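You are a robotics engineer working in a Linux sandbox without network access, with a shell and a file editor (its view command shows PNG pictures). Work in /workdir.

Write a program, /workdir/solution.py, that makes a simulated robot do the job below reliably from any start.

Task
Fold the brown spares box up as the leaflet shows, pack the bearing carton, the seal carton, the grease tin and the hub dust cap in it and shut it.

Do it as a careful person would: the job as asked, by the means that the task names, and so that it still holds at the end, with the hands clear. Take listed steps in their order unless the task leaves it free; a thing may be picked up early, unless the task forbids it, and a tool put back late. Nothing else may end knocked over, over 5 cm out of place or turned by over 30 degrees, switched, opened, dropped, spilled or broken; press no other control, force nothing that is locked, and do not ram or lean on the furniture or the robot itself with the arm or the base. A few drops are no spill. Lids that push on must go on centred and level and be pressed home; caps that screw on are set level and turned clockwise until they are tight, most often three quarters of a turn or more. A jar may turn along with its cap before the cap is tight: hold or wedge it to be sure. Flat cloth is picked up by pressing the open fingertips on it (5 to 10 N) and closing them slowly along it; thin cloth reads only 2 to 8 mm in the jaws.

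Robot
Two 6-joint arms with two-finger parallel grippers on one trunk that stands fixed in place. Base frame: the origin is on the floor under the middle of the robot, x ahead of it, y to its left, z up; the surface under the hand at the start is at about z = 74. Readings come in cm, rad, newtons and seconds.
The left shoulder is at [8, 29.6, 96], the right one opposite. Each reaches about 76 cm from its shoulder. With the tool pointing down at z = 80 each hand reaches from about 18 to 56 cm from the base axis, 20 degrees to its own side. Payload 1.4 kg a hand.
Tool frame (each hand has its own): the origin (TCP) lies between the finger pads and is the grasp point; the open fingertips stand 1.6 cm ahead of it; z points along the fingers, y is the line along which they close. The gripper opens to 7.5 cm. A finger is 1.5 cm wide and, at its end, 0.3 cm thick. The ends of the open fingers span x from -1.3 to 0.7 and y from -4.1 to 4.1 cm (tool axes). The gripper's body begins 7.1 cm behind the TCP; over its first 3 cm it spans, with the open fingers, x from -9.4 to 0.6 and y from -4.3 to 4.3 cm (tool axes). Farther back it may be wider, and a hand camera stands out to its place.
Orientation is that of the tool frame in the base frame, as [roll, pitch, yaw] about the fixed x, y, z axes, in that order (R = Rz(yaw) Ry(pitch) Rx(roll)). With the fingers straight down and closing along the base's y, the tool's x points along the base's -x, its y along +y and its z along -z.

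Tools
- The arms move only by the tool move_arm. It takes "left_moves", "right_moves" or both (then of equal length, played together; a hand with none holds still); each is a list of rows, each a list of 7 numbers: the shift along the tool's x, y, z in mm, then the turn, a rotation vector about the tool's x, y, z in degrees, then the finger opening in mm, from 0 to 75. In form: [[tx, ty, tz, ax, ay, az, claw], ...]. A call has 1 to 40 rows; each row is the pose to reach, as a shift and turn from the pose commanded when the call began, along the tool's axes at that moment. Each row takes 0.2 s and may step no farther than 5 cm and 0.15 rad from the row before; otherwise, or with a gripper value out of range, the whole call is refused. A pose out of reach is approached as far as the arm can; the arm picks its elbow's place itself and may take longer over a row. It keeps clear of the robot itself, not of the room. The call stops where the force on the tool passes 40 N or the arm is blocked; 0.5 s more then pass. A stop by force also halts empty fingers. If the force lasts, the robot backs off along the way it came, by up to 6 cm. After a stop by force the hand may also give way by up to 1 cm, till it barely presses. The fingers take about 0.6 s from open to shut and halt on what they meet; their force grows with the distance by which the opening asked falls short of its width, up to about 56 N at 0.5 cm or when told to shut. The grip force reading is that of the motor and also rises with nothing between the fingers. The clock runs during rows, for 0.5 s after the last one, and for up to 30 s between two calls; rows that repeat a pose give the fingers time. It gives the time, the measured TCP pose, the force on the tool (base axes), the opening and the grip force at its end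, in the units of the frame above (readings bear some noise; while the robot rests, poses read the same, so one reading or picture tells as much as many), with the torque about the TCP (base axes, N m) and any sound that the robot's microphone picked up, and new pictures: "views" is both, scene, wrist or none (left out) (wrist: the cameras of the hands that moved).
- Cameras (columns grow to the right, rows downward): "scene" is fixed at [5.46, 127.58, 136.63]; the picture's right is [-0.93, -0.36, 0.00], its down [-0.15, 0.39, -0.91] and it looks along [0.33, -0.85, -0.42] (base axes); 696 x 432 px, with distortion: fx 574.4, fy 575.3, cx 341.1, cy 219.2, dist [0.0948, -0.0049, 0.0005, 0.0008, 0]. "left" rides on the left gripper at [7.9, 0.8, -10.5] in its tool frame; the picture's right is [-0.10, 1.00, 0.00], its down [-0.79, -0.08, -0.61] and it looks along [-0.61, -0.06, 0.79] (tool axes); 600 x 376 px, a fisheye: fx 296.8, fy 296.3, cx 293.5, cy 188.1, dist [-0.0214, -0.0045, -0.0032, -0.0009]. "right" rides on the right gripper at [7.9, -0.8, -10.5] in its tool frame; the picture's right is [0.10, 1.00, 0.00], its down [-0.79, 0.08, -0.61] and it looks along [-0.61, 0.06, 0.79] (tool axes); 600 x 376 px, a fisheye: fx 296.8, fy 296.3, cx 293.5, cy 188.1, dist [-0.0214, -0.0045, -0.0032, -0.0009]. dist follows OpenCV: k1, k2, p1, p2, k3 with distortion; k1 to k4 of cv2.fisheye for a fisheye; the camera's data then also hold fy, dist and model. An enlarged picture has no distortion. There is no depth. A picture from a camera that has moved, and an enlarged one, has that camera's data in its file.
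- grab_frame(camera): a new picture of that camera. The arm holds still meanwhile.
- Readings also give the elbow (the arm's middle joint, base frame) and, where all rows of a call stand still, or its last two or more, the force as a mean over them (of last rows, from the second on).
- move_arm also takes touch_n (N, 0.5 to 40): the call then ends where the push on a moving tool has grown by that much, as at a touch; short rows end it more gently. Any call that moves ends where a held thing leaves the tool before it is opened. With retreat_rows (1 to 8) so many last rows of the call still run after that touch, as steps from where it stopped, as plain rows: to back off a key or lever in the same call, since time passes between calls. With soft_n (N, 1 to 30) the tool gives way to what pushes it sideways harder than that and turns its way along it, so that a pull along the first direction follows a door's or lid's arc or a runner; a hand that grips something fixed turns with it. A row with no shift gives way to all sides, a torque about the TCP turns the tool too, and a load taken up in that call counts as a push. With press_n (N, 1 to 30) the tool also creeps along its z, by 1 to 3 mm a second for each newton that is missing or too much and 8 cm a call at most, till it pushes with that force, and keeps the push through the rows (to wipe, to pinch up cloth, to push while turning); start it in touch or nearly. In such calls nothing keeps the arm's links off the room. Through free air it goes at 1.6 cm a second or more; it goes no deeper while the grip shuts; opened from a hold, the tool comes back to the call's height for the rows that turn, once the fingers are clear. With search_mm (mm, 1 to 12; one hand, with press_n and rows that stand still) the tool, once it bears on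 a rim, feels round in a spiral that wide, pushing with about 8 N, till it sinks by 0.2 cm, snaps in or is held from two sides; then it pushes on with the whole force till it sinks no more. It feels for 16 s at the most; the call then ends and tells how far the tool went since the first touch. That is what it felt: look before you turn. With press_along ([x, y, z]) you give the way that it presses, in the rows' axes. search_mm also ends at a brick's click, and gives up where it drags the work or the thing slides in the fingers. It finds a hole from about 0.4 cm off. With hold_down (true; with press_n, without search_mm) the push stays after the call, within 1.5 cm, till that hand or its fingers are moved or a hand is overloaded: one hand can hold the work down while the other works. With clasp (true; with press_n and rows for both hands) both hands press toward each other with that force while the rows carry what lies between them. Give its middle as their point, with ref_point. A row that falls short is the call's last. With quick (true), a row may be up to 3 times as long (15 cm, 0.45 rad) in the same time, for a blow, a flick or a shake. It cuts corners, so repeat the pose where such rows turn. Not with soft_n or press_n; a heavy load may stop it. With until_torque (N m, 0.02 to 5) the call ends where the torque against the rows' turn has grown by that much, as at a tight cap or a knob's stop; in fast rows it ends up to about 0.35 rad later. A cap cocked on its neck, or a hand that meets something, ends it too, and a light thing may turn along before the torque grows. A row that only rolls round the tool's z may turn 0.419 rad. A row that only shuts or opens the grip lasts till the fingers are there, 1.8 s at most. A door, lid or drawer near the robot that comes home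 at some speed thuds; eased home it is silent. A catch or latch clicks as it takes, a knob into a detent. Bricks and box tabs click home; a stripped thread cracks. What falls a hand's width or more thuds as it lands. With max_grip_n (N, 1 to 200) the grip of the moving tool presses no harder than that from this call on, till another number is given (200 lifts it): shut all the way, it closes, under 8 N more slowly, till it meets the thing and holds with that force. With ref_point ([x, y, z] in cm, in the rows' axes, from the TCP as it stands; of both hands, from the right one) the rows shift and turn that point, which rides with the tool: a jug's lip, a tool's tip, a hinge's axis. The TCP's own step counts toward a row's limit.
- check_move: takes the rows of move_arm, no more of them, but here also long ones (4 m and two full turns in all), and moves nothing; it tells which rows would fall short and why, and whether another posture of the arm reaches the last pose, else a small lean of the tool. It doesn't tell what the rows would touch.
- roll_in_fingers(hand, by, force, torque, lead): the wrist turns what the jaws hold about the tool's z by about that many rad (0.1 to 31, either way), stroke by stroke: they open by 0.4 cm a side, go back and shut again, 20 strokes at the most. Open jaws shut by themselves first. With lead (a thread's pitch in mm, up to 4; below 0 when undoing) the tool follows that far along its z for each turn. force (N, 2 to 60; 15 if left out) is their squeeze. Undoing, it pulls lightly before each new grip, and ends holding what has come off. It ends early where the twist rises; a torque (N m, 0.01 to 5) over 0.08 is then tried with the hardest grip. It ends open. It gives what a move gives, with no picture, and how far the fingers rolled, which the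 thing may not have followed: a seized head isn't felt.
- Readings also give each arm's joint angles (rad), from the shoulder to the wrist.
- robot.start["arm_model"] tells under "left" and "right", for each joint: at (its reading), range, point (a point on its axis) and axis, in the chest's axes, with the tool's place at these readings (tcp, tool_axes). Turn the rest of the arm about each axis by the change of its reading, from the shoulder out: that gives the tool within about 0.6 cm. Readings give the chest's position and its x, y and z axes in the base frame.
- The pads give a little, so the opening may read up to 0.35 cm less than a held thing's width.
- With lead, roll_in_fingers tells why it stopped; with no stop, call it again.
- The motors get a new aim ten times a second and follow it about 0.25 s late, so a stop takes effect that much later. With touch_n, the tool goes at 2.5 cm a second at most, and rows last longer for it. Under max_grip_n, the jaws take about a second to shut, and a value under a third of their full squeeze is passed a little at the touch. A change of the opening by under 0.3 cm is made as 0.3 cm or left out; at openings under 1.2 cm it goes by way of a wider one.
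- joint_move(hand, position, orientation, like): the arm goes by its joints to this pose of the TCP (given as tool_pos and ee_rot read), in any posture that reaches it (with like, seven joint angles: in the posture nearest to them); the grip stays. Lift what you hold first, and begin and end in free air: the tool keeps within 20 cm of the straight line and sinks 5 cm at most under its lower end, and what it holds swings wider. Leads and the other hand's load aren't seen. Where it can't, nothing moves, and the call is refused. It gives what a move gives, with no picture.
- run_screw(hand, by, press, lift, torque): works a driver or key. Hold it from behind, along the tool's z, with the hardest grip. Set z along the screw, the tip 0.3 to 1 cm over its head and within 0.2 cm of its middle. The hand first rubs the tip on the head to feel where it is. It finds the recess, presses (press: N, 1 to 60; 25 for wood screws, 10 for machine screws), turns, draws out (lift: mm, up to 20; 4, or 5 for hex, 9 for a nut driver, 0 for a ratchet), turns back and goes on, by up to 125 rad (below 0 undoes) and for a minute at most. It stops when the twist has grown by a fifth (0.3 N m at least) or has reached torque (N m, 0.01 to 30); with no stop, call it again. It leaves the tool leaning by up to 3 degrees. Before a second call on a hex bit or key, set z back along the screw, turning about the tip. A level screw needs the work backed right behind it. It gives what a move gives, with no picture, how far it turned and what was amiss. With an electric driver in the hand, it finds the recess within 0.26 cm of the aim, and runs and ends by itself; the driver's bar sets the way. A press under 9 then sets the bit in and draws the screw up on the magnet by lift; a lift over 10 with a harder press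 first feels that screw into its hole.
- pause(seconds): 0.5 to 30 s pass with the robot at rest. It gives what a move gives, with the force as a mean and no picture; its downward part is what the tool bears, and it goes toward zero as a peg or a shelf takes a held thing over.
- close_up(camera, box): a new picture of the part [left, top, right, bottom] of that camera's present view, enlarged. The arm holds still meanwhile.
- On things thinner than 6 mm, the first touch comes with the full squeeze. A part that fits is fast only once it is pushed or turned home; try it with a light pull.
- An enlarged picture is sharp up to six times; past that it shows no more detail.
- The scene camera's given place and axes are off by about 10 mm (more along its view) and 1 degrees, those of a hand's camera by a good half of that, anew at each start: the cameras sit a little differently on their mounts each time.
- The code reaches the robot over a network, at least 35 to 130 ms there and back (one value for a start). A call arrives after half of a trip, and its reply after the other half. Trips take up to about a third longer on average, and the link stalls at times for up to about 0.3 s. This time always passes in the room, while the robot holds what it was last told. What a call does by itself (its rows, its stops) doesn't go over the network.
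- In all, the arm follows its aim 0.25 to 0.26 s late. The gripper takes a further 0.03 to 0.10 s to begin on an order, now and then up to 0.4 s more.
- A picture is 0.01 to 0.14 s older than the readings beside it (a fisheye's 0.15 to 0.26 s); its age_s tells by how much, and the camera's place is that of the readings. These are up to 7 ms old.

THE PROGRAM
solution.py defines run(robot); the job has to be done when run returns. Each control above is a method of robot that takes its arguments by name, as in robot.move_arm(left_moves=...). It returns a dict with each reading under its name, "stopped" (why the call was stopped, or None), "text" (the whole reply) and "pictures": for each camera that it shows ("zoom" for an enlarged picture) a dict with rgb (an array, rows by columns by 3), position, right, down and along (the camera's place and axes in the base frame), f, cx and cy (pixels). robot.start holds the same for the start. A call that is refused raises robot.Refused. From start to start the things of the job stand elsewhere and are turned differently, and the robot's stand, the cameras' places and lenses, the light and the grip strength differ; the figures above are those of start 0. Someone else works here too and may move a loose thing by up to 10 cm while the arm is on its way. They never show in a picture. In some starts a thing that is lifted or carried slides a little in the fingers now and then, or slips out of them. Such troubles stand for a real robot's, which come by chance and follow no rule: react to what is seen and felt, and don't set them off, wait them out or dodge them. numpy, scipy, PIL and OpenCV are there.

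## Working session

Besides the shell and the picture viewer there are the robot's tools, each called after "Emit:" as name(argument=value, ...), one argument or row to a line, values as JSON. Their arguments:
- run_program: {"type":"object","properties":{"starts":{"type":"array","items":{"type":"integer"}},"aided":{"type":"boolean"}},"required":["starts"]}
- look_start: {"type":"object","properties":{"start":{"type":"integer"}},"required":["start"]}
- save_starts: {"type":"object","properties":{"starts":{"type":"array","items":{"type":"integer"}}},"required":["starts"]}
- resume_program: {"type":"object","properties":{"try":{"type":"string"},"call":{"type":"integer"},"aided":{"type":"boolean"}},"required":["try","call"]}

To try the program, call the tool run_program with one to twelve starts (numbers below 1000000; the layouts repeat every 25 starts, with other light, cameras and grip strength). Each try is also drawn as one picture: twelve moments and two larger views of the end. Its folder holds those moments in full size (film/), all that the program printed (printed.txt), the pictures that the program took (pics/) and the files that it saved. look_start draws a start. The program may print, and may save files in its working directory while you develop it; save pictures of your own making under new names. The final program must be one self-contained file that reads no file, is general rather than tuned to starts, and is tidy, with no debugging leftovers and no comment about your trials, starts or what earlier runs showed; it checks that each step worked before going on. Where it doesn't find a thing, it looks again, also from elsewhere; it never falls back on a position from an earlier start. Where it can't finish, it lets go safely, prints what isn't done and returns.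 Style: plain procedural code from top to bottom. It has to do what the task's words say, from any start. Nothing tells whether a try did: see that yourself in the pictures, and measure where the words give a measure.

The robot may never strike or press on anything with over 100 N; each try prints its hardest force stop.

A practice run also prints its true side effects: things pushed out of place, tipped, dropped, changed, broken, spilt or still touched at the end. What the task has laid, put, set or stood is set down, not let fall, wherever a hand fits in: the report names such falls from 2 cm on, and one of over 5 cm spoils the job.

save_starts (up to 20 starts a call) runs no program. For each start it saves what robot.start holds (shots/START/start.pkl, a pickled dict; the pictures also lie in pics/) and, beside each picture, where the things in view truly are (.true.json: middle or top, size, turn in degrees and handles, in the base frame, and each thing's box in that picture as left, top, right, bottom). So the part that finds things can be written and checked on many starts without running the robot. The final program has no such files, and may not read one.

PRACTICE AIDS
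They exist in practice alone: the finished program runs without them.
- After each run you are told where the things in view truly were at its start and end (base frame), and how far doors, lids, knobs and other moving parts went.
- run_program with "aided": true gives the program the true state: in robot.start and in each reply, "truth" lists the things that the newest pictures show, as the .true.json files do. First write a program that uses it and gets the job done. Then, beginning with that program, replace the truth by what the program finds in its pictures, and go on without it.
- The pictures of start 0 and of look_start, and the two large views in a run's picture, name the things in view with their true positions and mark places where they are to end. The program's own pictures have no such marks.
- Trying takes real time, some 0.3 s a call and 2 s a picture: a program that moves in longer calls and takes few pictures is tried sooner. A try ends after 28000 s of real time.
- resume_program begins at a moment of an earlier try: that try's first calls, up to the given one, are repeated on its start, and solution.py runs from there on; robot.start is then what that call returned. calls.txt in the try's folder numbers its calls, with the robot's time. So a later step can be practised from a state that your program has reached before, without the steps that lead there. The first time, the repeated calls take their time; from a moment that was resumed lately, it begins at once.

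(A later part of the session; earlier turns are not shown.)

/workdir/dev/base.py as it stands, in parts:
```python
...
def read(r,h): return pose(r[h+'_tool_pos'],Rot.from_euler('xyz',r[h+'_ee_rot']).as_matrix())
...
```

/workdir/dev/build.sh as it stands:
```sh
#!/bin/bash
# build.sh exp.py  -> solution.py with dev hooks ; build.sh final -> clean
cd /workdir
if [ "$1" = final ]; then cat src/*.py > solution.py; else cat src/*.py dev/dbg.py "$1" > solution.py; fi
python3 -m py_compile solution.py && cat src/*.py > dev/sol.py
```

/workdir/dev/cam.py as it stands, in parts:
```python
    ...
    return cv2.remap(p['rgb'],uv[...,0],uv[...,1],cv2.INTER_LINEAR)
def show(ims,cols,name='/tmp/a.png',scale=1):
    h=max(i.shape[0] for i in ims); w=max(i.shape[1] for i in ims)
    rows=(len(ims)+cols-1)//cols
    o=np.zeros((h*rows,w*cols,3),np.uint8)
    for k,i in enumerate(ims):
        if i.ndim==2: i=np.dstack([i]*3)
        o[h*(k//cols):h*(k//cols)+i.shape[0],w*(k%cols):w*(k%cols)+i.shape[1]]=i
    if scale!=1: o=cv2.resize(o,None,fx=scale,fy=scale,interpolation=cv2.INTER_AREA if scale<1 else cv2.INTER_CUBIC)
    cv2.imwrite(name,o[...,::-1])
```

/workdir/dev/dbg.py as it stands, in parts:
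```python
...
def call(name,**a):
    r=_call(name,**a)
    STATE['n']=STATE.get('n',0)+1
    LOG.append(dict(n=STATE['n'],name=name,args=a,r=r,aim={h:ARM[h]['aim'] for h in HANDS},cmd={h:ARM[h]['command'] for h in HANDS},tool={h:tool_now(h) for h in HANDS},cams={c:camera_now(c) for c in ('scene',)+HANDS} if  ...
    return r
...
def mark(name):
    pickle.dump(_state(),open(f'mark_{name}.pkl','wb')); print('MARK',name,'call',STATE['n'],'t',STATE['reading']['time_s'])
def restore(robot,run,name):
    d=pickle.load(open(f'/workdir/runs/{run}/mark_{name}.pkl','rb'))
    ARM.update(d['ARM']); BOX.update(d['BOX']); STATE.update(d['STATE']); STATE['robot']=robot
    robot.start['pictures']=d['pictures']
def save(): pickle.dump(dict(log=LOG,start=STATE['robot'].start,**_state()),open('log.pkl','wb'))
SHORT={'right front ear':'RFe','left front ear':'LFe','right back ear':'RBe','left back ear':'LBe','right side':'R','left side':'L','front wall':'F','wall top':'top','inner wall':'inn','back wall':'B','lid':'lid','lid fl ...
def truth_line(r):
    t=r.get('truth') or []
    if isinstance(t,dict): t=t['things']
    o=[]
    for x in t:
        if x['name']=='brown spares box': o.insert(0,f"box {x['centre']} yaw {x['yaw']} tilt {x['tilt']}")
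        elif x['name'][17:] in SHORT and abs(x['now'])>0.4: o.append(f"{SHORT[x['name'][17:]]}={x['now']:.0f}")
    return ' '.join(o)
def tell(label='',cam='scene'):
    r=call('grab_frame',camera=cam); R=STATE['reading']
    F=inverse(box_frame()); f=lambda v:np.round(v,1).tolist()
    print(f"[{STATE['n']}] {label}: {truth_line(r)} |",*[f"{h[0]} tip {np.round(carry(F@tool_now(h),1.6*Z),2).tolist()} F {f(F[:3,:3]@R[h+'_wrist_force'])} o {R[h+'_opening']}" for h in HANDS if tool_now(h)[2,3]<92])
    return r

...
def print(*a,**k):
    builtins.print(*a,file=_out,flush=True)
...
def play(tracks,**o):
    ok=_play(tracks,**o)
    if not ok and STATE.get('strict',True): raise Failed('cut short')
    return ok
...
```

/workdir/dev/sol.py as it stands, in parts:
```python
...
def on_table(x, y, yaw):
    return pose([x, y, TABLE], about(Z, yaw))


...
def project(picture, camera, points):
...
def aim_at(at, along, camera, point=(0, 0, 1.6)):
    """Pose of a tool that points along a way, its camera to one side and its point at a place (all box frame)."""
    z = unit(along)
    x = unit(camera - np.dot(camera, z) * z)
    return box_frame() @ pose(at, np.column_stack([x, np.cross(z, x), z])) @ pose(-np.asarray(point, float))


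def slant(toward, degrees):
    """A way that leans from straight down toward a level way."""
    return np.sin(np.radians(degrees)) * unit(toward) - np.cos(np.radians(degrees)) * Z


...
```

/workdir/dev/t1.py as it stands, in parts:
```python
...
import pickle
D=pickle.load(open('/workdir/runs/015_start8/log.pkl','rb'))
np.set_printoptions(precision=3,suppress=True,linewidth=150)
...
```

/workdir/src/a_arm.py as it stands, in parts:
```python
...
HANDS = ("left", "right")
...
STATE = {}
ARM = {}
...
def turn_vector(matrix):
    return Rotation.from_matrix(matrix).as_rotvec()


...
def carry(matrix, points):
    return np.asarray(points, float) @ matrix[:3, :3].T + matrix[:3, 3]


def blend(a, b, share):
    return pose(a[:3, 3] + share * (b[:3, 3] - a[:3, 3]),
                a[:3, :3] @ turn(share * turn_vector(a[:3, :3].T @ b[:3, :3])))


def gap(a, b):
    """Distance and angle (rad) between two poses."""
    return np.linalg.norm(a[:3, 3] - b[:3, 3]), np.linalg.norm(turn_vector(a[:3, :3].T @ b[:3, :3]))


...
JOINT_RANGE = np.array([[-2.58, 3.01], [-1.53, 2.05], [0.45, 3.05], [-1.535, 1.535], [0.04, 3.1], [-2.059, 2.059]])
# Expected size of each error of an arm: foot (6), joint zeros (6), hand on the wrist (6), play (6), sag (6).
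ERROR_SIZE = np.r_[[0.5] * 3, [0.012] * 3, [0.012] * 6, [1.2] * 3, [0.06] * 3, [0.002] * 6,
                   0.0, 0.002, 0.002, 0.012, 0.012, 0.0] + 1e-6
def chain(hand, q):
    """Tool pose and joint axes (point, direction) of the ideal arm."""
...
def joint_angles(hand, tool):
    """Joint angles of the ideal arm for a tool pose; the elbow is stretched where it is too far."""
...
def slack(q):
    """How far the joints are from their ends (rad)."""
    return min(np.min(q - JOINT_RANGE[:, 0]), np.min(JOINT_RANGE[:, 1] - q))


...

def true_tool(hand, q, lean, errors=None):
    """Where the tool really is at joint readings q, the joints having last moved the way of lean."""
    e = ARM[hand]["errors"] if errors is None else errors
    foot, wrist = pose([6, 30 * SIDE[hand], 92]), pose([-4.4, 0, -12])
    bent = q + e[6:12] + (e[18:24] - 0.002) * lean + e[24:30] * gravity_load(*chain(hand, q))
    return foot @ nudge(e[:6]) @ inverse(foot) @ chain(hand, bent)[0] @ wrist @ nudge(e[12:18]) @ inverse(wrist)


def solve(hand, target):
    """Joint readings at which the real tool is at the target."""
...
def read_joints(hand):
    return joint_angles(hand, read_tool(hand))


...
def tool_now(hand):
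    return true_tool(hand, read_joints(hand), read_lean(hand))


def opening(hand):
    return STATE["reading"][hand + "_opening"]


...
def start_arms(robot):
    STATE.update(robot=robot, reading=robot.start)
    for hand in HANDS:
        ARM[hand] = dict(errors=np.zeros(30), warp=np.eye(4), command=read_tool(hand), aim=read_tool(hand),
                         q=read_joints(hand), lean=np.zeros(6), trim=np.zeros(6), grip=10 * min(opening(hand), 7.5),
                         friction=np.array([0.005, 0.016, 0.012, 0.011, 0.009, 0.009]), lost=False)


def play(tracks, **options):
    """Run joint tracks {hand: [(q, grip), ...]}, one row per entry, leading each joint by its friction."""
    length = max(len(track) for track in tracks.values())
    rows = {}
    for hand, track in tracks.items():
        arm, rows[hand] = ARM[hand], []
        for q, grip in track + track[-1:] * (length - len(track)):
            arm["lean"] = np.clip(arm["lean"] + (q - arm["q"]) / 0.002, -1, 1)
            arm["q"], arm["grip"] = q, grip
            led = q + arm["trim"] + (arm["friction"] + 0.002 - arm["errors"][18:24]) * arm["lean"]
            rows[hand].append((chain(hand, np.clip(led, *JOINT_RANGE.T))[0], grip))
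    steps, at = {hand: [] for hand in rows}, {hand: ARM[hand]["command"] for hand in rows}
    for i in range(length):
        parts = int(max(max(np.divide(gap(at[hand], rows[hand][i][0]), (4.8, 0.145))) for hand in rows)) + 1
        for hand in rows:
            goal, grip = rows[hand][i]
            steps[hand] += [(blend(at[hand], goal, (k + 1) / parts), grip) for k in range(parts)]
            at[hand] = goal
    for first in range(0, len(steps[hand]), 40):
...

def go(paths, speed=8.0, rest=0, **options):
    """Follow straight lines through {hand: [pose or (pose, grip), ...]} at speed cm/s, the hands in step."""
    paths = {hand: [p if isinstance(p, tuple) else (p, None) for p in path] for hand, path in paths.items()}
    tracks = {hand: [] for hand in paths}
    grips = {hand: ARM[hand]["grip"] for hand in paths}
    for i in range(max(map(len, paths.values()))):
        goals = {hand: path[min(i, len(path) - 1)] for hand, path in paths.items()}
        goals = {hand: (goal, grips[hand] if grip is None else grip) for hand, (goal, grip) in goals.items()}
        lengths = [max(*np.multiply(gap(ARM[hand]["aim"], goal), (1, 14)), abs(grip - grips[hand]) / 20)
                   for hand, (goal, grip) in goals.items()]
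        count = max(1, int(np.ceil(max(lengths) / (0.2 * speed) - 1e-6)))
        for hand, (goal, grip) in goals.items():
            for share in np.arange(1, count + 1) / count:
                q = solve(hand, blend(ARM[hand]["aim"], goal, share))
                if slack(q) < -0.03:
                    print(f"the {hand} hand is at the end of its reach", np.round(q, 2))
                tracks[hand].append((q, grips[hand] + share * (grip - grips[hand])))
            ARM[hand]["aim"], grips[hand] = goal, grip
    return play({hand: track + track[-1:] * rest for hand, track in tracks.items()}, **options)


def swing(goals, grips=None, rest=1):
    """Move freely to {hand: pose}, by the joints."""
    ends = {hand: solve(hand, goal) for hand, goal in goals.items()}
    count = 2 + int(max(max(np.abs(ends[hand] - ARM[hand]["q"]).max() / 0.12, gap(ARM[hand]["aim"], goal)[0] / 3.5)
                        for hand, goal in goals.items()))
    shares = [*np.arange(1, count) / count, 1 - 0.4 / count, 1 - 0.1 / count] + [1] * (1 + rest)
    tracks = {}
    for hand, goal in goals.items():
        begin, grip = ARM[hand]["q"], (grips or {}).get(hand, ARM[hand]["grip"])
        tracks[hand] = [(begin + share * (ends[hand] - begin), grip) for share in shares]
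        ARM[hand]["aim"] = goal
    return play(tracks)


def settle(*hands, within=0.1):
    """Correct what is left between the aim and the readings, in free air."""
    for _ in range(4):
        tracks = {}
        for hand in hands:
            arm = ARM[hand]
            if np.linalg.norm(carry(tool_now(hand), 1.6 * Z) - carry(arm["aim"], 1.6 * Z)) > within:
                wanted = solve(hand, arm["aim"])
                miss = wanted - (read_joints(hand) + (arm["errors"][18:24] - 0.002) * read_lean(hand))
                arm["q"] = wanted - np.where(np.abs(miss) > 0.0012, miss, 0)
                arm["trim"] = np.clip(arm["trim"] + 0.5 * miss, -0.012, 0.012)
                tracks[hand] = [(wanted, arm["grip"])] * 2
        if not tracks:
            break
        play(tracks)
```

```bash
cd /workdir; python3 - <<'E'
s=open('src/a_arm.py').read()
s=s.replace('''ERROR_SIZE = np.r_''','''STIFFNESS = np.array([80.0, 80.0, 80.0, 10.0, 10.0, 10.0])
ERROR_SIZE = np.r_''') if False else s
s=s.replace('''# Expected size of each error''','''STIFFNESS = np.array([80.0, 80.0, 80.0, 10.0, 10.0, 10.0])
# Expected size of each error''')
s=s.replace('''def true_tool(''','''def leverage(hand, q, point):
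    """Joint torques (N m) for each newton along the base axes at a point of the tool."""
    tool, axes = chain(hand, q)
    return np.array([np.cross(axis, carry(tool, point) - at) for at, axis in axes]) / 100


def true_tool(''')
s=s.replace('''friction=np.array([0.005''','''push=np.zeros(3), touch=1.6 * Z, friction=np.array([0.005''')
s=s.replace('''    """Run joint tracks {hand: [(q, grip), ...]}, one row per entry, leading each joint by its friction."""''','''    """Run joint tracks {hand: [(q, grip, push), ...]}, one row per entry, leading each joint by its friction and load."""''')
s=s.replace('''        for q, grip in track + track[-1:] * (length - len(track)):''','''        for q, grip, push in track + track[-1:] * (length - len(track)):''')
s=s.replace('''            arm["q"], arm["grip"] = q, grip
            led = q + arm["trim"] + (arm["friction"] + 0.002 - arm["errors"][18:24]) * arm["lean"]
''','''            arm["q"], arm["grip"], arm["push"] = q, grip, push
            led = q + arm["trim"] + (arm["friction"] + 0.002 - arm["errors"][18:24]) * arm["lean"]
            led = led + leverage(hand, q, arm["touch"]) @ push / STIFFNESS
''')
a=s.index('def go('); b=s.index('def swing(')
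s=s[:a]+'''def go(paths, speed=8.0, rest=0, **options):
    """Follow straight lines through {hand: [pose or (pose, grip, push), ...]} at speed cm/s, the hands in step."""
    tracks = {hand: [] for hand in paths}
    now = {hand: (ARM[hand]["aim"], ARM[hand]["grip"], ARM[hand]["push"]) for hand in paths}
    for i in range(max(map(len, paths.values()))):
        goals = {}
        for hand, path in paths.items():
            goal = path[min(i, len(path) - 1)]
            goal = goal if isinstance(goal, tuple) else (goal,)
            goals[hand] = goal + now[hand][len(goal):]
        lengths = [max(*np.multiply(gap(now[hand][0], goal), (1, 14)), abs(grip - now[hand][1]) / 20,
                       np.linalg.norm(push - now[hand][2]) / 8) for hand, (goal, grip, push) in goals.items()]
        count = max(1, int(np.ceil(max(lengths) / (0.2 * speed) - 1e-6)))
        for hand, (goal, grip, push) in goals.items():
            for share in np.arange(1, count + 1) / count:
                q = solve(hand, blend(now[hand][0], goal, share))
                if slack(q) < -0.03:
                    print(f"the {hand} hand is at the end of its reach", np.round(q, 2))
                tracks[hand].append((q, now[hand][1] + share * (grip - now[hand][1]), now[hand][2] + share * (push - now[hand][2])))
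            ARM[hand]["aim"] = goal
        now = goals
    return play({hand: track + track[-1:] * rest for hand, track in tracks.items()}, **options)


'''+s[b:]
s=s.replace('''(begin + share * (ends[hand] - begin), grip) for share''','''(begin + share * (ends[hand] - begin), grip, np.zeros(3)) for share''')
s=s[:s.index('def settle(')].rstrip()+'\n'
open('src/a_arm.py','w').write(s)
s=open('dev/dbg.py').read()
s=s.replace("    robot.start['pictures']=d['pictures']","    robot.start['pictures']=d['pictures']\n    for h in HANDS: ARM[h].setdefault('push',np.zeros(3)); ARM[h].setdefault('touch',1.6*Z)")
s=s.replace('''    print(f"[{STATE['n']}] {label}: {truth_line(r)} |",*[f"{h[0]} tip {np.round(carry(F@tool_now(h),1.6*Z),2).tolist()} F {f(F[:3,:3]@R[h+'_wrist_force'])} o {R[h+'_opening']}" for h in HANDS if tool_now(h)[2,3]<92])''',
'''    def one(h):
        q=read_joints(h); tau=STIFFNESS*(joint_angles(h,ARM[h]['command'])-q); w=np.array([1/.5,1/1.4,1/.9,1/.12,1/.09,1/.09])
        force=np.linalg.lstsq(leverage(h,q,ARM[h]['touch'])*w[:,None],tau*w,rcond=None)[0]
        T=F@tool_now(h)
        return f"{h[0]} tip {np.round(carry(T,ARM[h]['touch']),2).tolist()} rot {f(np.degrees(turn_vector(T[:3,:3]@(F@ARM[h]['aim'])[:3,:3].T)))} push {f(F[:3,:3]@force)} Fz {R[h+'_wrist_force'][2]} o {R[h+'_opening']} g {R[h+'_finger_force']}"
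    print(f"[{STATE['n']}] {label}: {truth_line(r)} |",*[one(h) for h in HANDS if tool_now(h)[2,3]<92])''')
open('dev/dbg.py','w').write(s)
E
cat > dev/e2.py <<'E'
def run(robot):
    restore(robot,'012_start8','cal')
    try:
        def P(z,t,o=7.5,x=6.8):
            ARM['left']['touch']=np.array([0,o/2+0.1,1.6])
            return aim_at([x,-3,z],slant(X,t),-Y,ARM['left']['touch'])
        swing({'left':P(5,-2)},{'left':75}); go({'left':[P(1.0,-2)]}); go({'left':[P(0.3,-2),(P(0.3,-2),75,-28*Z)]},speed=2,rest=1)
        tell('down')
        go({'left':[(P(0.3,-2,7.2),40)]},speed=10,rest=5,max_grip_n=14); tell('squeeze')
        for t in (6,12,18,24,30):
            o=opening('left')
            go({'left':[(P(0.3,t,o,min(8.3,14.05-o)),0)]},speed=3,rest=0); tell(f'{t}')
        go({'left':[(P(0.3,30,5,8.3),50,0*Z)]},speed=4,rest=1); tell('open')
        go({'left':[(P(0.6,10,7.5,5),75)]},speed=4,rest=1); tell('open')
        go({'left':[(P(8,0,7.5,5),75)]},speed=4,rest=1); tell('up')
        call('pause',seconds=30); tell('later')
    finally: save()
E
dev/build.sh dev/e2.py
```

```text
(no output)
```

Emit:
resume_program(
  try="012_start8",
  call=45,
  aided=true,
)

```text
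start 8: the program ran to its end; ended at 158 s after 24 calls; force stops 0; side effects: none; picture: runs/016_start8/film.png
truly, at the start (base frame, cm): brown spares box middle [44.7, 5.0, 74.1], turned 176.0 degrees; bearing carton middle [57.9, 33.8, 75.0], turned -130.0 degrees; brown spares box inside top [44.7, 4.8, 74.3], turned 176.0 degrees; seal carton middle [35.3, 32.0, 74.9], turned -110.0 degrees; grease tin middle [41.4, -41.4, 75.1], turned 3.0 degrees; hub dust cap middle [50.4, -45.9, 75.1], turned -155.0 degrees; brown spares box right back ear middle [32.5, -5.9, 74.1], turned to 0.0 degrees (shut 90.0, open 0.0); brown spares box right lid wing middle [32.7, -17.7, 74.1], turned to 0.0 degrees (shut 90.0, open 0.0); brown spares box back wall middle [43.8, -6.8, 74.1], turned to -0.0 degrees (shut 90.0, open 0.0); brown spares box lid middle [43.0, -18.1, 74.1], turned to 0.0 degrees (shut 90.0, open 0.0); brown spares box right side middle [33.4, 5.8, 74.1], turned to 0.0 degrees (shut 90.0, open 0.0); brown spares box lid flap middle [42.2, -28.9, 74.1], turned to 0.0 degrees (shut 90.0, open 0.0); brown spares box left lid wing middle [53.2, -19.2, 74.1], turned to 0.0 degrees (shut 90.0, open 0.0); brown spares box left back ear middle [55.1, -7.6, 74.1], turned to 0.0 degrees (shut 90.0, open 0.0); brown spares box right front ear middle [34.3, 17.5, 74.1], turned to -0.0 degrees (shut 90.0, open 0.0); brown spares box left side middle [56.0, 4.1, 74.1], turned to 0.0 degrees (shut 90.0, open 0.0)
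truly, at the end (base frame, cm): brown spares box middle [45.5, 4.8, 74.1], turned 174.0 degrees; bearing carton middle [57.9, 33.8, 75.0], turned -130.0 degrees; brown spares box inside top [45.5, 4.6, 74.3], turned 174.0 degrees; seal carton middle [35.3, 32.0, 74.9], turned -110.0 degrees; grease tin middle [41.4, -41.4, 75.1], turned 3.0 degrees; hub dust cap middle [50.4, -45.9, 75.1], turned -155.0 degrees; brown spares box right side middle [34.3, 5.9, 74.8], turned to 13.8 degrees (shut 90.0, open 0.0); brown spares box right front ear middle [35.5, 17.6, 74.8], turned to 0.0 degrees (shut 90.0, open 0.0); brown spares box front wall middle [46.7, 16.6, 74.2], turned to 0.1 degrees (shut 90.0, open 0.0); brown spares box right back ear middle [33.2, -5.8, 74.8], turned to 0.0 degrees (shut 90.0, open 0.0); brown spares box wall top middle [46.9, 19.5, 74.2], turned to -0.0 degrees (shut 90.0, open 0.0); brown spares box back wall middle [44.4, -7.0, 74.1], turned to 0.0 degrees (shut 90.0, open 0.0); brown spares box inner wall middle [47.2, 22.5, 74.2], turned to -0.0 degrees (shut 90.0, open 0.0); brown spares box left side middle [56.8, 3.7, 74.2], turned to 0.0 degrees (shut 90.0, open 0.0); brown spares box left front ear middle [57.9, 15.4, 74.2], turned to 0.0 degrees (shut 90.0, open 0.0); brown spares box left back ear middle [55.6, -8.0, 74.2], turned to 0.1 degrees (shut 90.0, open 0.0)
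truly, parts that move: brown spares box right back ear turns from 90 (shut) to 0 (open) degrees: 0 at the start, 0 to 0 on the way, 0 at the end; brown spares box right lid wing turns from 90 (shut) to 0 (open) degrees: 0 at the start, 0 to 0 on the way, 0 at the end; brown spares box back wall turns from 90 (shut) to 0 (open) degrees: -0 at the start, -0 to 0.1 on the way, 0 at the end; brown spares box lid turns from 90 (shut) to 0 (open) degrees: 0 at the start, 0 to 0 on the way, 0 at the end; brown spares box right side turns from 90 (shut) to 0 (open) degrees: 0 at the start, 0 to 34.1 on the way, 13.8 at the end; brown spares box lid flap turns from 90 (shut) to 0 (open) degrees: 0 at the start, 0 to 0 on the way, 0 at the end; brown spares box left lid wing turns from 90 (shut) to 0 (open) degrees: 0 at the start, 0 to 0 on the way, 0 at the end; brown spares box left back ear turns from 90 (shut) to 0 (open) degrees: 0 at the start, 0 to 0.1 on the way, 0.1 at the end
```

```bash
cd /workdir; dev/o
```

```text
/workdir/runs/016_start8
[49] down: box [44.7, 5.0, 74.1] yaw 176.0 tilt 0 | l tip [7.6, -3.34, -0.42] rot [-0.7, -1.3, -0.4] push [-0.1, -0.4, -26.9] Fz 28.4 o 7.5 g 0.1
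[51] squeeze: box [44.6, 5.0, 74.1] yaw 176.0 tilt 0 | l tip [7.38, -3.28, -0.33] rot [-1.4, -1.3, -0.4] push [-0.1, -0.7, -27.7] Fz 27.2 o 6.73 g 12.7
[53] 6: box [44.6, 5.0, 74.1] yaw 176.0 tilt 0 R=9 | l tip [7.33, -3.03, 0.02] rot [-1.4, 0.5, -0.5] push [0.7, -0.5, -31.0] Fz 26.4 o 6.7 g 11.6
[55] 12: box [44.6, 5.0, 74.1] yaw 176.0 tilt 0 R=17 | l tip [7.18, -2.96, 0.1] rot [-1.1, 0.9, -0.6] push [1.0, -0.2, -30.1] Fz 27.1 o 6.65 g 8.4
[57] 18: box [44.6, 5.0, 74.1] yaw 176.0 tilt 0 R=24 | l tip [7.09, -2.93, 0.08] rot [-0.9, 1.2, -0.6] push [1.0, 0.1, -28.9] Fz 28.2 o 6.56 g 10.9
[59] 24: box [44.6, 5.0, 74.1] yaw 176.0 tilt 0 R=32 | l tip [7.07, -2.89, 0.08] rot [-0.6, 1.4, -0.7] push [1.0, 0.3, -28.2] Fz 27.7 o 6.38 g 8.6
[61] 30: box [44.7, 4.9, 74.1] yaw 176.0 tilt 0 R=34 | l tip [7.77, -2.89, -0.19] rot [-0.1, -0.3, -0.1] push [0.6, 0.1, -27.5] Fz 26.6 o 5.22 g 6.2
[63] open: box [44.7, 4.9, 74.1] yaw 176.0 tilt 0 R=33 | l tip [8.7, -3.1, 0.47] rot [-0.5, -1.1, 0.1] push [1.0, -0.4, -4.9] Fz 3.4 o 4.91 g 8.9
[65] open: box [45.5, 4.8, 74.1] yaw 174.0 tilt 0 R=14 | l tip [5.71, -3.33, 0.42] rot [-0.9, -1.5, 0.1] push [-1.3, 0.4, 0.6] Fz -2.5 o 7.46 g 0.0
[67] up: box [45.5, 4.8, 74.1] yaw 174.0 tilt 0 R=14 | l tip [4.96, -2.85, 7.7] rot [-0.1, -0.0, 0.2] push [-0.1, 0.1, 1.5] Fz -1.3 o 7.46 g 0.0
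[69] later: box [45.5, 4.8, 74.1] yaw 174.0 tilt 0 R=14 | l tip [5.2, -2.78, 7.76] rot [-0.2, -0.1, -0.1] push [-0.3, 0.0, 1.1] Fz -1.4 o 7.46 g 0.1
```

```bash
cd /workdir; cat > dev/zc <<'E'
#!/usr/bin/env python3
# dev/zc cols first last [halfwidth cm] [x y z box frame] : crops of scene pictures round the box, last run
import sys,glob,os,pickle,numpy as np,cv2
sys.path.insert(0,'/workdir/dev')
from sol import *
a=sys.argv[1:]
d=max(glob.glob('/workdir/runs/*'),key=os.path.getmtime)
L=pickle.load(open(d+'/log.pkl','rb'))['log']
cols=int(a[0]); r=float(a[3]) if len(a)>3 else 20; at=[float(v) for v in a[4:7]] if len(a)>4 else [0,0,4]
ims=[]; W=1320//cols
for e in L:
    if not(int(a[1])<=e['n']<=int(a[2])): continue
    p=(e['r'].get('pictures') or {}).get('scene')
    if p is None: continue
    P=carry(on_table(*e['box']['place']),at); C=e['cams']['scene']
    u,v=project(p,C,P); s=p['f']*r/np.linalg.norm(P-C[:3,3])
    k=W/(2*s); M=np.array([[k,0,W/2-k*u],[0,k,W*.375-k*v]])
    im=cv2.warpAffine(p['rgb'],M,(W,int(W*.75)),flags=cv2.INTER_CUBIC); cv2.putText(im,str(e['n']),(3,14),0,0.5,(255,255,0),1); ims.append(im)
h,w=ims[0].shape[:2]; rows=(len(ims)+cols-1)//cols
o=np.zeros((h*rows,w*cols,3),np.uint8)
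for k,i in enumerate(ims): o[h*(k//cols):h*(k//cols)+h,w*(k%cols):w*(k%cols)+w]=i
cv2.imwrite('/tmp/a.png',o[...,::-1]); print(len(ims),o.shape)
E
chmod +x dev/zc; dev/zc 3 55 65 9 10 -3 3
```

```text
6 (660, 1320, 3)
```

View /tmp/a.png

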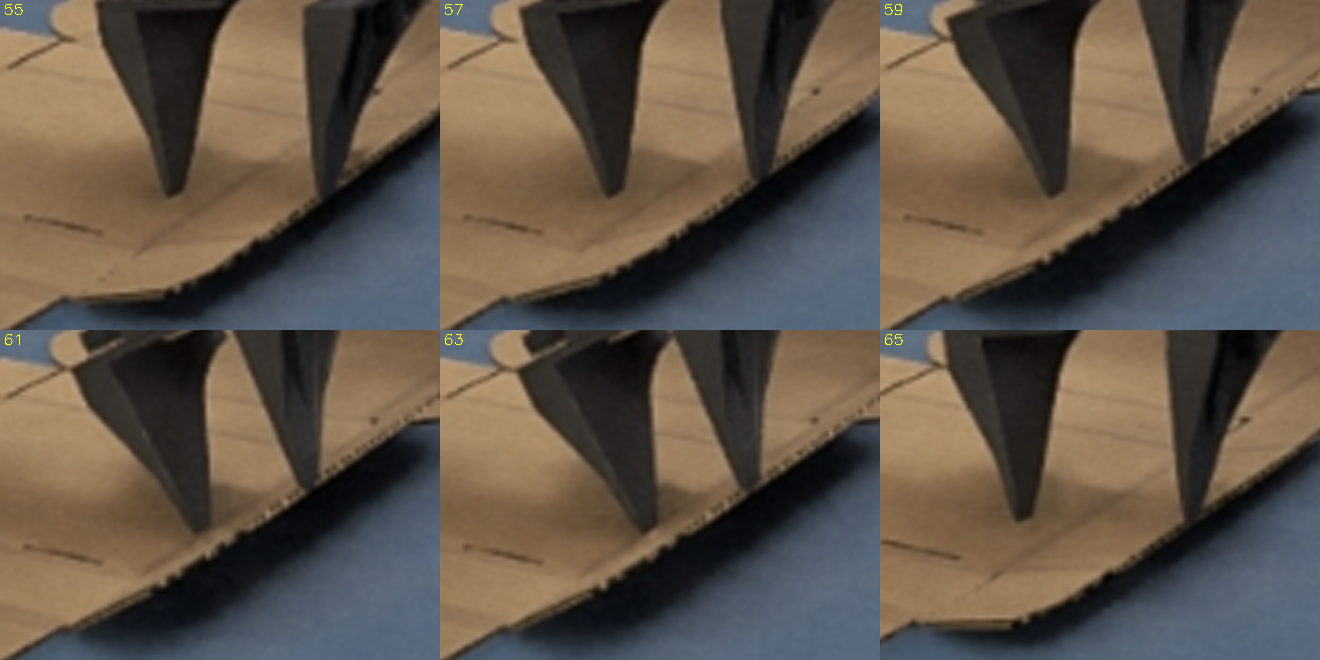

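```bash
cd /workdir
cat > dev/e2.py <<'E'
def run(robot):
    restore(robot,'012_start8','cal')
    try:
        def P(z,t,o=7.5,x=6.8):
            return aim_at([x,-3,z],slant(X,t),-Y,[0,o/2+0.1,1.6])
        def touch(o): ARM['left']['touch']=np.array([0,o/2+0.1,1.6])
        touch(7)
        swing({'left':P(5,-2)},{'left':75}); go({'left':[P(1.0,-2)]}); go({'left':[P(0.3,-2),(P(0.3,-2),75,-25*Z)]},speed=3,rest=1)
        go({'left':[(P(0.3,-2,7.0),40)]},speed=10,rest=4,max_grip_n=15); tell('squeeze')
        o=opening('left'); touch(o)
        go({'left':[(P(0.3,t,o-0.4*t/40,14.05-o),0) for t in (10,20,30,40)]},speed=4,rest=0); tell('40')
        go({'left':[(P(0.3,40,7.5,7.9),75,-8*Z)]},speed=6,rest=2); tell('open')
        go({'left':[(P(0.3,0,7.5,7.9),75,-8*Z)]},speed=8,rest=1); tell('back')
        touch(4)
        go({'left':[(P(0.3,0,5.5,7.9),55,-20*Z)]},speed=4,rest=1,max_grip_n=25); tell('5.5')
        for o,t in ((4.5,0),(3.5,0),(2,0),(0,0),(0,15),(0,25)):
            touch(o)
            go({'left':[(P(0.3,t,o,8.2),10*o,-15*Z)]},speed=3,rest=1); tell(f'{o} {t}')
        go({'left':[(P(0.5,25,2,8.0),20,0*Z)]},speed=4,rest=1); tell('open')
        go({'left':[(P(0.5,10,5,6.5),50)]},speed=4,rest=1); tell('open')
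        go({'left':[(P(8,0,7.5,5),75)]},speed=8,rest=1); tell('up')
        call('pause',seconds=30); tell('later')
        mark('a')
    finally: save()
E
dev/build.sh dev/e2.py
```

```text
(no output)
```

Emit:
resume_program(
  try="012_start8",
  call=45,
  aided=true,
)

```text
start 8: the program crashed; ended at 115 s after 6 calls; force stops 1, the hardest at 41 N; side effects: kit box is still touched; picture: runs/017_start8/film.png
truly, at the start (base frame, cm): brown spares box middle [44.7, 5.0, 74.1], turned 176.0 degrees; bearing carton middle [57.9, 33.8, 75.0], turned -130.0 degrees; brown spares box inside top [44.7, 4.8, 74.3], turned 176.0 degrees; seal carton middle [35.3, 32.0, 74.9], turned -110.0 degrees; grease tin middle [41.4, -41.4, 75.1], turned 3.0 degrees; hub dust cap middle [50.4, -45.9, 75.1], turned -155.0 degrees; brown spares box right back ear middle [32.5, -5.9, 74.1], turned to 0.0 degrees (shut 90.0, open 0.0); brown spares box right lid wing middle [32.7, -17.7, 74.1], turned to 0.0 degrees (shut 90.0, open 0.0); brown spares box back wall middle [43.8, -6.8, 74.1], turned to -0.0 degrees (shut 90.0, open 0.0); brown spares box lid middle [43.0, -18.1, 74.1], turned to 0.0 degrees (shut 90.0, open 0.0); brown spares box right side middle [33.4, 5.8, 74.1], turned to 0.0 degrees (shut 90.0, open 0.0); brown spares box lid flap middle [42.2, -28.9, 74.1], turned to 0.0 degrees (shut 90.0, open 0.0); brown spares box left lid wing middle [53.2, -19.2, 74.1], turned to 0.0 degrees (shut 90.0, open 0.0); brown spares box left back ear middle [55.1, -7.6, 74.1], turned to 0.0 degrees (shut 90.0, open 0.0); brown spares box right front ear middle [34.3, 17.5, 74.1], turned to -0.0 degrees (shut 90.0, open 0.0); brown spares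 box left side middle [56.0, 4.1, 74.1], turned to 0.0 degrees (shut 90.0, open 0.0)
truly, at the end (base frame, cm): brown spares box middle [44.6, 5.1, 74.1], turned 176.0 degrees; bearing carton middle [57.9, 33.8, 75.0], turned -130.0 degrees; brown spares box inside top [44.6, 4.9, 74.3], turned 176.0 degrees; seal carton middle [35.3, 32.0, 74.9], turned -110.0 degrees; grease tin middle [41.4, -41.4, 75.1], turned 3.0 degrees; hub dust cap middle [50.4, -45.9, 75.1], turned -155.0 degrees; brown spares box right side middle [33.4, 5.8, 74.9], turned to 17.2 degrees (shut 90.0, open 0.0); brown spares box right front ear middle [34.2, 17.5, 74.9], turned to 0.0 degrees (shut 90.0, open 0.0); brown spares box front wall middle [45.4, 16.9, 74.2], turned to 0.0 degrees (shut 90.0, open 0.0); brown spares box wall top middle [45.6, 19.8, 74.2], turned to -0.0 degrees (shut 90.0, open 0.0); brown spares box right back ear middle [32.7, -5.9, 74.9], turned to 0.0 degrees (shut 90.0, open 0.0); brown spares box inner wall middle [45.8, 22.8, 74.2], turned to -0.0 degrees (shut 90.0, open 0.0); brown spares box back wall middle [43.8, -6.7, 74.1], turned to 0.0 degrees (shut 90.0, open 0.0); brown spares box left side middle [55.9, 4.3, 74.2], turned to 0.0 degrees (shut 90.0, open 0.0); brown spares box left front ear middle [56.7, 16.0, 74.2], turned to -0.0 degrees (shut 90.0, open 0.0); brown spares box left back ear middle [55.1, -7.4, 74.2], turned to 0.0 degrees (shut 90.0, open 0.0)
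truly, parts that move: brown spares box right back ear turns from 90 (shut) to 0 (open) degrees: 0 at the start, 0 to 0 on the way, 0 at the end; brown spares box right lid wing turns from 90 (shut) to 0 (open) degrees: 0 at the start, 0 to 0 on the way, 0 at the end; brown spares box back wall turns from 90 (shut) to 0 (open) degrees: -0 at the start, -0 to 0.1 on the way, 0 at the end; brown spares box lid turns from 90 (shut) to 0 (open) degrees: 0 at the start, 0 to 0 on the way, 0 at the end; brown spares box right side turns from 90 (shut) to 0 (open) degrees: 0 at the start, 0 to 17.2 on the way, 17.2 at the end; brown spares box lid flap turns from 90 (shut) to 0 (open) degrees: 0 at the start, 0 to 0 on the way, 0 at the end; brown spares box left lid wing turns from 90 (shut) to 0 (open) degrees: 0 at the start, 0 to 0 on the way, 0 at the end; brown spares box left back ear turns from 90 (shut) to 0 (open) degrees: 0 at the start, 0 to 0 on the way, 0 at the end
Traceback (most recent call last):
  File "solution.py", line 634, in run
    go({'left':[(P(0.3,t,o-0.4*t/40,14.05-o),0) for t in (10,20,30,40)]},speed=4,rest=0); tell('40')
    ~~^^^^^^^^^^^^^^^^^^^^^^^^^^^^^^^^^^^^^^^^^^^^^^^^^^^^^^^^^^^^^^^^^^^^^^^^^^^^^^^^^^
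  File "solution.py", line 255, in go
    return play({hand: track + track[-1:] * rest for hand, track in tracks.items()}, **options)
  File "solution.py", line 619, in play
    if not ok and STATE.get('strict',True): raise Failed('cut short')
                                            ^^^^^^^^^^^^^^^^^^^^^^^^^
<run_path>.Failed: cut short
```

```bash
cd /workdir; dev/o
```

```text
/workdir/runs/017_start8
[50] squeeze: box [44.6, 5.0, 74.1] yaw 176.0 tilt 0 R=1 | l tip [7.16, -3.04, 0.02] rot [-1.0, -0.7, -0.3] push [-0.7, -1.4, -27.2] Fz 26.2 o 6.77 g 13.3
the left hand is at the end of its reach [ 0.6   1.26  0.81  1.65  1.29 -1.18]
the left hand is at the end of its reach [ 0.59  1.34  0.67  1.75  1.27 -1.2 ]
the left hand is at the end of its reach [ 0.59  1.46  0.45  1.9   1.26 -1.22]
a move was cut short: stopped in row 16 (left hand): the force on the tool passed its limit at 41 N (the readings are from after the stop); the commanded pose is now the measured one
```

```bash
cd /workdir; cat > dev/e2.py <<'E'
def run(robot):
    restore(robot,'012_start8','cal')
    try:
        def P(z,t,o=7.5,x=6.8):
            return aim_at([x,-3,z],slant(X,t),-Y,[0,o/2+0.1,1.6])
        def touch(o): ARM['left']['touch']=np.array([0,o/2+0.1,1.6])
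        touch(7)
        swing({'left':P(5,-2)},{'left':75}); go({'left':[P(1.0,-2)]}); go({'left':[P(0.3,-2),(P(0.3,-2),75,-20*Z)]},speed=3,rest=1)
        go({'left':[(P(0.3,-2,7.0),40)]},speed=10,rest=4,max_grip_n=12); tell('squeeze')
        for k in range(3):
            o=opening('left'); touch(o)
            go({'left':[(P(0.3,t,o-0.2*t/24,7.3+0.3*k),0) for t in (8,16,24)]},speed=3,rest=0); tell('24')
            if opening('left')<3: break
            go({'left':[(P(0.3,24,7.5,7.5),75,-8*Z)]},speed=6,rest=2); tell('open')
            go({'left':[(P(0.3,-2,7.5,7.5),75,-8*Z)]},speed=8,rest=1); 
            go({'left':[(P(0.3,-2,6.0,7.5),60,-20*Z),(P(0.3,-2,6.0,7.5),30,-20*Z)]},speed=6,rest=4); tell('squeeze')
        for o,t in ((3.5,10),(2,5),(0,0),(0,12),(0,24)):
            touch(o)
            go({'left':[(P(0.3,t,o,8.2),10*o,-15*Z)]},speed=3,rest=1); tell(f'{o} {t}')
        go({'left':[(P(0.5,24,2,8.0),20,0*Z)]},speed=4,rest=1); tell('open')
        go({'left':[(P(0.5,10,5,6.5),50)]},speed=4,rest=1); tell('open')
        go({'left':[(P(8,0,7.5,5),75)]},speed=8,rest=1); tell('up')
        call('pause',seconds=30); tell('later')
        mark('a')
    finally: save()
E
dev/build.sh dev/e2.py
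```

```text
(no output)
```

Emit:
resume_program(
  try="012_start8",
  call=45,
  aided=true,
)

```text
start 8: the program ran to its end; ended at 179 s after 32 calls; force stops 0; side effects: none; picture: runs/018_start8/film.png
truly, at the start (base frame, cm): brown spares box middle [44.7, 5.0, 74.1], turned 176.0 degrees; bearing carton middle [57.9, 33.8, 75.0], turned -130.0 degrees; brown spares box inside top [44.7, 4.8, 74.3], turned 176.0 degrees; seal carton middle [35.3, 32.0, 74.9], turned -110.0 degrees; grease tin middle [41.4, -41.4, 75.1], turned 3.0 degrees; hub dust cap middle [50.4, -45.9, 75.1], turned -155.0 degrees; brown spares box right back ear middle [32.5, -5.9, 74.1], turned to 0.0 degrees (shut 90.0, open 0.0); brown spares box right lid wing middle [32.7, -17.7, 74.1], turned to 0.0 degrees (shut 90.0, open 0.0); brown spares box back wall middle [43.8, -6.8, 74.1], turned to -0.0 degrees (shut 90.0, open 0.0); brown spares box lid middle [43.0, -18.1, 74.1], turned to 0.0 degrees (shut 90.0, open 0.0); brown spares box right side middle [33.4, 5.8, 74.1], turned to 0.0 degrees (shut 90.0, open 0.0); brown spares box lid flap middle [42.2, -28.9, 74.1], turned to 0.0 degrees (shut 90.0, open 0.0); brown spares box left lid wing middle [53.2, -19.2, 74.1], turned to 0.0 degrees (shut 90.0, open 0.0); brown spares box left back ear middle [55.1, -7.6, 74.1], turned to 0.0 degrees (shut 90.0, open 0.0); brown spares box right front ear middle [34.3, 17.5, 74.1], turned to -0.0 degrees (shut 90.0, open 0.0); brown spares box left side middle [56.0, 4.1, 74.1], turned to 0.0 degrees (shut 90.0, open 0.0)
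truly, at the end (base frame, cm): brown spares box middle [44.1, 4.9, 74.1], turned 176.0 degrees; bearing carton middle [57.9, 33.8, 75.0], turned -130.0 degrees; brown spares box inside top [44.1, 4.8, 74.3], turned 176.0 degrees; seal carton middle [35.3, 32.0, 74.9], turned -110.0 degrees; grease tin middle [41.4, -41.4, 75.1], turned 3.0 degrees; hub dust cap middle [50.4, -45.9, 75.1], turned -155.0 degrees; brown spares box right side middle [32.9, 5.7, 74.2], turned to 0.2 degrees (shut 90.0, open 0.0); brown spares box right front ear middle [33.7, 17.4, 74.2], turned to 0.1 degrees (shut 90.0, open 0.0); brown spares box front wall middle [45.0, 16.7, 74.2], turned to 0.0 degrees (shut 90.0, open 0.0); brown spares box wall top middle [45.2, 19.7, 74.2], turned to 0.0 degrees (shut 90.0, open 0.0); brown spares box right back ear middle [32.1, -6.0, 74.2], turned to 0.1 degrees (shut 90.0, open 0.0); brown spares box inner wall middle [45.4, 22.6, 74.2], turned to 0.0 degrees (shut 90.0, open 0.0); brown spares box back wall middle [43.3, -6.9, 74.1], turned to 0.0 degrees (shut 90.0, open 0.0); brown spares box left side middle [55.4, 4.2, 74.2], turned to 0.0 degrees (shut 90.0, open 0.0); brown spares box left front ear middle [56.2, 15.9, 74.2], turned to 0.0 degrees (shut 90.0, open 0.0); brown spares box left back ear middle [54.6, -7.6, 74.2], turned to 0.0 degrees (shut 90.0, open 0.0)
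truly, parts that move: brown spares box right back ear turns from 90 (shut) to 0 (open) degrees: 0 at the start, 0 to 0.1 on the way, 0.1 at the end; brown spares box right lid wing turns from 90 (shut) to 0 (open) degrees: 0 at the start, 0 to 0.1 on the way, 0.1 at the end; brown spares box back wall turns from 90 (shut) to 0 (open) degrees: -0 at the start, -0 to -0 on the way, 0 at the end; brown spares box lid turns from 90 (shut) to 0 (open) degrees: 0 at the start, 0 to 0 on the way, 0 at the end; brown spares box right side turns from 90 (shut) to 0 (open) degrees: 0 at the start, 0 to 0.8 on the way, 0.2 at the end; brown spares box lid flap turns from 90 (shut) to 0 (open) degrees: 0 at the start, 0 to 0 on the way, 0 at the end; brown spares box left lid wing turns from 90 (shut) to 0 (open) degrees: 0 at the start, 0 to 0 on the way, 0 at the end; brown spares box left back ear turns from 90 (shut) to 0 (open) degrees: 0 at the start, 0 to 0 on the way, 0 at the end
```

```bash
cd /workdir; dev/o
```

```text
/workdir/runs/018_start8
[50] squeeze: box [44.5, 5.0, 74.1] yaw 176.0 tilt 0 | l tip [7.18, -2.97, 0.1] rot [-0.9, -0.8, -0.4] push [-1.0, -1.4, -22.9] Fz 21.3 o 6.72 g 11.8
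[52] 24: box [44.3, 4.9, 74.1] yaw 176.0 tilt 0 | l tip [5.81, -2.79, -0.4] rot [0.8, 2.7, -0.7] push [1.5, 0.4, -18.5] Fz 19.1 o 3.23 g 0.1
[54] open: box [44.3, 4.9, 74.1] yaw 176.0 tilt 0 | l tip [7.74, -2.83, 0.53] rot [0.2, 0.3, 0.4] push [0.2, 0.5, -8.4] Fz 6.8 o 7.46 g 0.0
[57] squeeze: box [44.1, 4.9, 74.1] yaw 176.0 tilt 0 R=1 | l tip [7.86, -2.89, 0.1] rot [-0.8, -1.4, -0.2] push [-1.4, -1.7, -23.5] Fz 21.6 o 6.54 g 11.5
[59] 24: box [43.9, 4.9, 74.1] yaw 177.0 tilt 0 | l tip [6.35, -2.7, -0.45] rot [1.0, 2.0, -0.6] push [1.3, 0.2, -19.0] Fz 18.8 o 2.98 g 0.1
[61] 3.5 10: box [43.8, 4.9, 74.1] yaw 177.0 tilt 0 | l tip [8.12, -2.67, 0.24] rot [0.5, 0.5, -0.6] push [-0.5, -0.2, -13.5] Fz 13.2 o 3.45 g 0.1
[63] 2 5: box [43.7, 4.9, 74.1] yaw 177.0 tilt 0 | l tip [8.34, -2.7, 0.24] rot [0.6, -0.5, -0.3] push [-0.9, -0.4, -13.9] Fz 13.6 o 2.18 g 0.1
[65] 0 0: box [43.6, 4.9, 74.1] yaw 177.0 tilt 0 | l tip [8.49, -2.63, 0.24] rot [0.7, -0.4, -0.1] push [-0.8, -0.4, -13.4] Fz 13.1 o 0.0 g 38.7
[67] 0 12: box [43.6, 4.9, 74.1] yaw 177.0 tilt 0 | l tip [8.44, -2.64, 0.19] rot [0.2, -0.2, 0.1] push [0.5, -0.5, -15.5] Fz 15.5 o 0.0 g 38.3
[69] 0 24: box [43.6, 4.9, 74.1] yaw 177.0 tilt 0 | l tip [8.34, -2.59, 0.19] rot [0.5, -0.1, 0.3] push [0.2, -0.3, -14.4] Fz 16.7 o 0.0 g 38.7
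[71] open: box [43.6, 4.9, 74.1] yaw 177.0 tilt 0 | l tip [9.49, -2.74, 0.93] rot [0.6, -1.3, 0.6] push [-0.8, 0.2, -0.0] Fz -1.5 o 1.99 g 0.0
[73] open: box [43.9, 4.9, 74.1] yaw 176.0 tilt 0 | l tip [9.82, -3.19, 0.92] rot [-0.7, -2.0, 0.2] push [-1.7, 0.0, -0.5] Fz -0.6 o 4.95 g 0.1
[75] up: box [44.1, 4.9, 74.1] yaw 176.0 tilt 0 | l tip [8.77, -2.78, 7.83] rot [0.2, 0.1, 0.0] push [0.1, -0.3, 1.9] Fz -1.1 o 7.5 g 0.0
[77] later: box [44.1, 4.9, 74.1] yaw 176.0 tilt 0 | l tip [9.0, -2.72, 7.9] rot [-0.0, 0.1, -0.1] push [-0.0, -0.3, 1.3] Fz -1.3 o 7.5 g 0.0
MARK a call 77 t 178.7
```

```bash
cd /workdir; cat > dev/e2.py <<'E'
def run(robot):
    restore(robot,'012_start8','cal')
    try:
        def L(x,y,z): return aim_at([x,y,z],-Z,-Y)
        def R(x,y,z): return aim_at([x,y,z],-Z,Y)
        swing({'left':L(2,-8,5),'right':R(2,26,5)},{'left':0,'right':0})
        go({'left':[L(2,-8,0.3),(L(2,-8,0.3),0,-8*Z)],'right':[R(2,26,0.3),(R(2,26,0.3),0,-28*Z)]},speed=4,rest=1); tell('down')
        for y in (-9,-10,-12,-14):
            go({'left':[L(2,y,0.3)]},speed=3); tell(f'{y}')
        go({'left':[(L(2,-11,0.3),0,0*Z),L(2,-11,4),L(2,-4,4)],'right':[(R(2,26,0.3),0,0*Z),R(2,26,8)]},speed=6)
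        go({'left':[L(0,4,4),L(0,4,0.3),(L(0,4,0.3),0,-10*Z)]},speed=6,rest=1); tell('down')
        for x in (1,2,4,6,9):
            go({'left':[L(x,4,0.3)]},speed=3); tell(f'{x}')
        go({'left':[(L(7,4,0.3),0,0*Z),L(7,4,8)]},speed=6); tell('up')
    finally: save()
E
dev/build.sh dev/e2.py
```

```text
(no output)
```

Emit:
resume_program(
  try="012_start8",
  call=45,
  aided=true,
)

```text
start 8: the program crashed; ended at 120 s after 13 calls; force stops 0; side effects: none; picture: runs/019_start8/film.png
truly, at the start (base frame, cm): brown spares box middle [44.7, 5.0, 74.1], turned 176.0 degrees; bearing carton middle [57.9, 33.8, 75.0], turned -130.0 degrees; brown spares box inside top [44.7, 4.8, 74.3], turned 176.0 degrees; seal carton middle [35.3, 32.0, 74.9], turned -110.0 degrees; grease tin middle [41.4, -41.4, 75.1], turned 3.0 degrees; hub dust cap middle [50.4, -45.9, 75.1], turned -155.0 degrees; brown spares box right back ear middle [32.5, -5.9, 74.1], turned to 0.0 degrees (shut 90.0, open 0.0); brown spares box right lid wing middle [32.7, -17.7, 74.1], turned to 0.0 degrees (shut 90.0, open 0.0); brown spares box back wall middle [43.8, -6.8, 74.1], turned to -0.0 degrees (shut 90.0, open 0.0); brown spares box lid middle [43.0, -18.1, 74.1], turned to 0.0 degrees (shut 90.0, open 0.0); brown spares box right side middle [33.4, 5.8, 74.1], turned to 0.0 degrees (shut 90.0, open 0.0); brown spares box lid flap middle [42.2, -28.9, 74.1], turned to 0.0 degrees (shut 90.0, open 0.0); brown spares box left lid wing middle [53.2, -19.2, 74.1], turned to 0.0 degrees (shut 90.0, open 0.0); brown spares box left back ear middle [55.1, -7.6, 74.1], turned to 0.0 degrees (shut 90.0, open 0.0); brown spares box right front ear middle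 [34.3, 17.5, 74.1], turned to -0.0 degrees (shut 90.0, open 0.0); brown spares box left side middle [56.0, 4.1, 74.1], turned to 0.0 degrees (shut 90.0, open 0.0)
truly, at the end (base frame, cm): brown spares box middle [44.7, 5.0, 74.2], turned 176.0 degrees; bearing carton middle [57.9, 33.8, 75.0], turned -130.0 degrees; brown spares box inside top [44.7, 4.8, 74.3], turned 176.0 degrees; seal carton middle [35.3, 32.0, 74.9], turned -110.0 degrees; grease tin middle [41.4, -41.4, 75.1], turned 3.0 degrees; hub dust cap middle [50.4, -45.9, 75.1], turned -155.0 degrees; brown spares box back wall middle [43.8, -6.8, 74.2], turned to -0.0 degrees (shut 90.0, open 0.0); brown spares box lid middle [43.0, -18.1, 74.1], turned to 0.0 degrees (shut 90.0, open 0.0); brown spares box right lid wing middle [32.7, -17.7, 74.2], turned to 0.1 degrees (shut 90.0, open 0.0); brown spares box lid flap middle [42.2, -28.9, 74.2], turned to 0.2 degrees (shut 90.0, open 0.0); brown spares box right side middle [33.4, 5.8, 74.2], turned to 0.0 degrees (shut 90.0, open 0.0); brown spares box left side middle [56.0, 4.1, 74.2], turned to -0.0 degrees (shut 90.0, open 0.0); brown spares box right back ear middle [32.5, -5.9, 74.2], turned to 0.0 degrees (shut 90.0, open 0.0); brown spares box left back ear middle [55.1, -7.6, 74.2], turned to -0.0 degrees (shut 90.0, open 0.0); brown spares box left lid wing middle [53.2, -19.2, 74.2], turned to 0.1 degrees (shut 90.0, open 0.0); brown spares box front wall middle [45.5, 16.8, 74.2], turned to -0.0 degrees (shut 90.0, open 0.0)
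truly, parts that move: brown spares box right back ear turns from 90 (shut) to 0 (open) degrees: 0 at the start, 0 to 0 on the way, 0 at the end; brown spares box right lid wing turns from 90 (shut) to 0 (open) degrees: 0 at the start, 0 to 0.1 on the way, 0.1 at the end; brown spares box back wall turns from 90 (shut) to 0 (open) degrees: -0 at the start, -0 to -0 on the way, -0 at the end; brown spares box lid turns from 90 (shut) to 0 (open) degrees: 0 at the start, 0 to 0 on the way, 0 at the end; brown spares box right side turns from 90 (shut) to 0 (open) degrees: 0 at the start, 0 to 0 on the way, 0 at the end; brown spares box lid flap turns from 90 (shut) to 0 (open) degrees: 0 at the start, 0 to 0.2 on the way, 0.2 at the end; brown spares box left lid wing turns from 90 (shut) to 0 (open) degrees: 0 at the start, 0 to 0.1 on the way, 0.1 at the end; brown spares box left back ear turns from 90 (shut) to 0 (open) degrees: 0 at the start, 0 to 0 on the way, -0 at the end
Traceback (most recent call last):
  File "solution.py", line 634, in run
    go({'left':[L(0,4,4),L(0,4,0.3),(L(0,4,0.3),0,-10*Z)]},speed=6,rest=1); tell('down')
    ~~^^^^^^^^^^^^^^^^^^^^^^^^^^^^^^^^^^^^^^^^^^^^^^^^^^^^^^^^^^^^^^^^^^^^
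  File "solution.py", line 255, in go
    return play({hand: track + track[-1:] * rest for hand, track in tracks.items()}, **options)
  File "solution.py", line 619, in play
    if not ok and STATE.get('strict',True): raise Failed('cut short')
                                            ^^^^^^^^^^^^^^^^^^^^^^^^^
<run_path>.Failed: cut short
```

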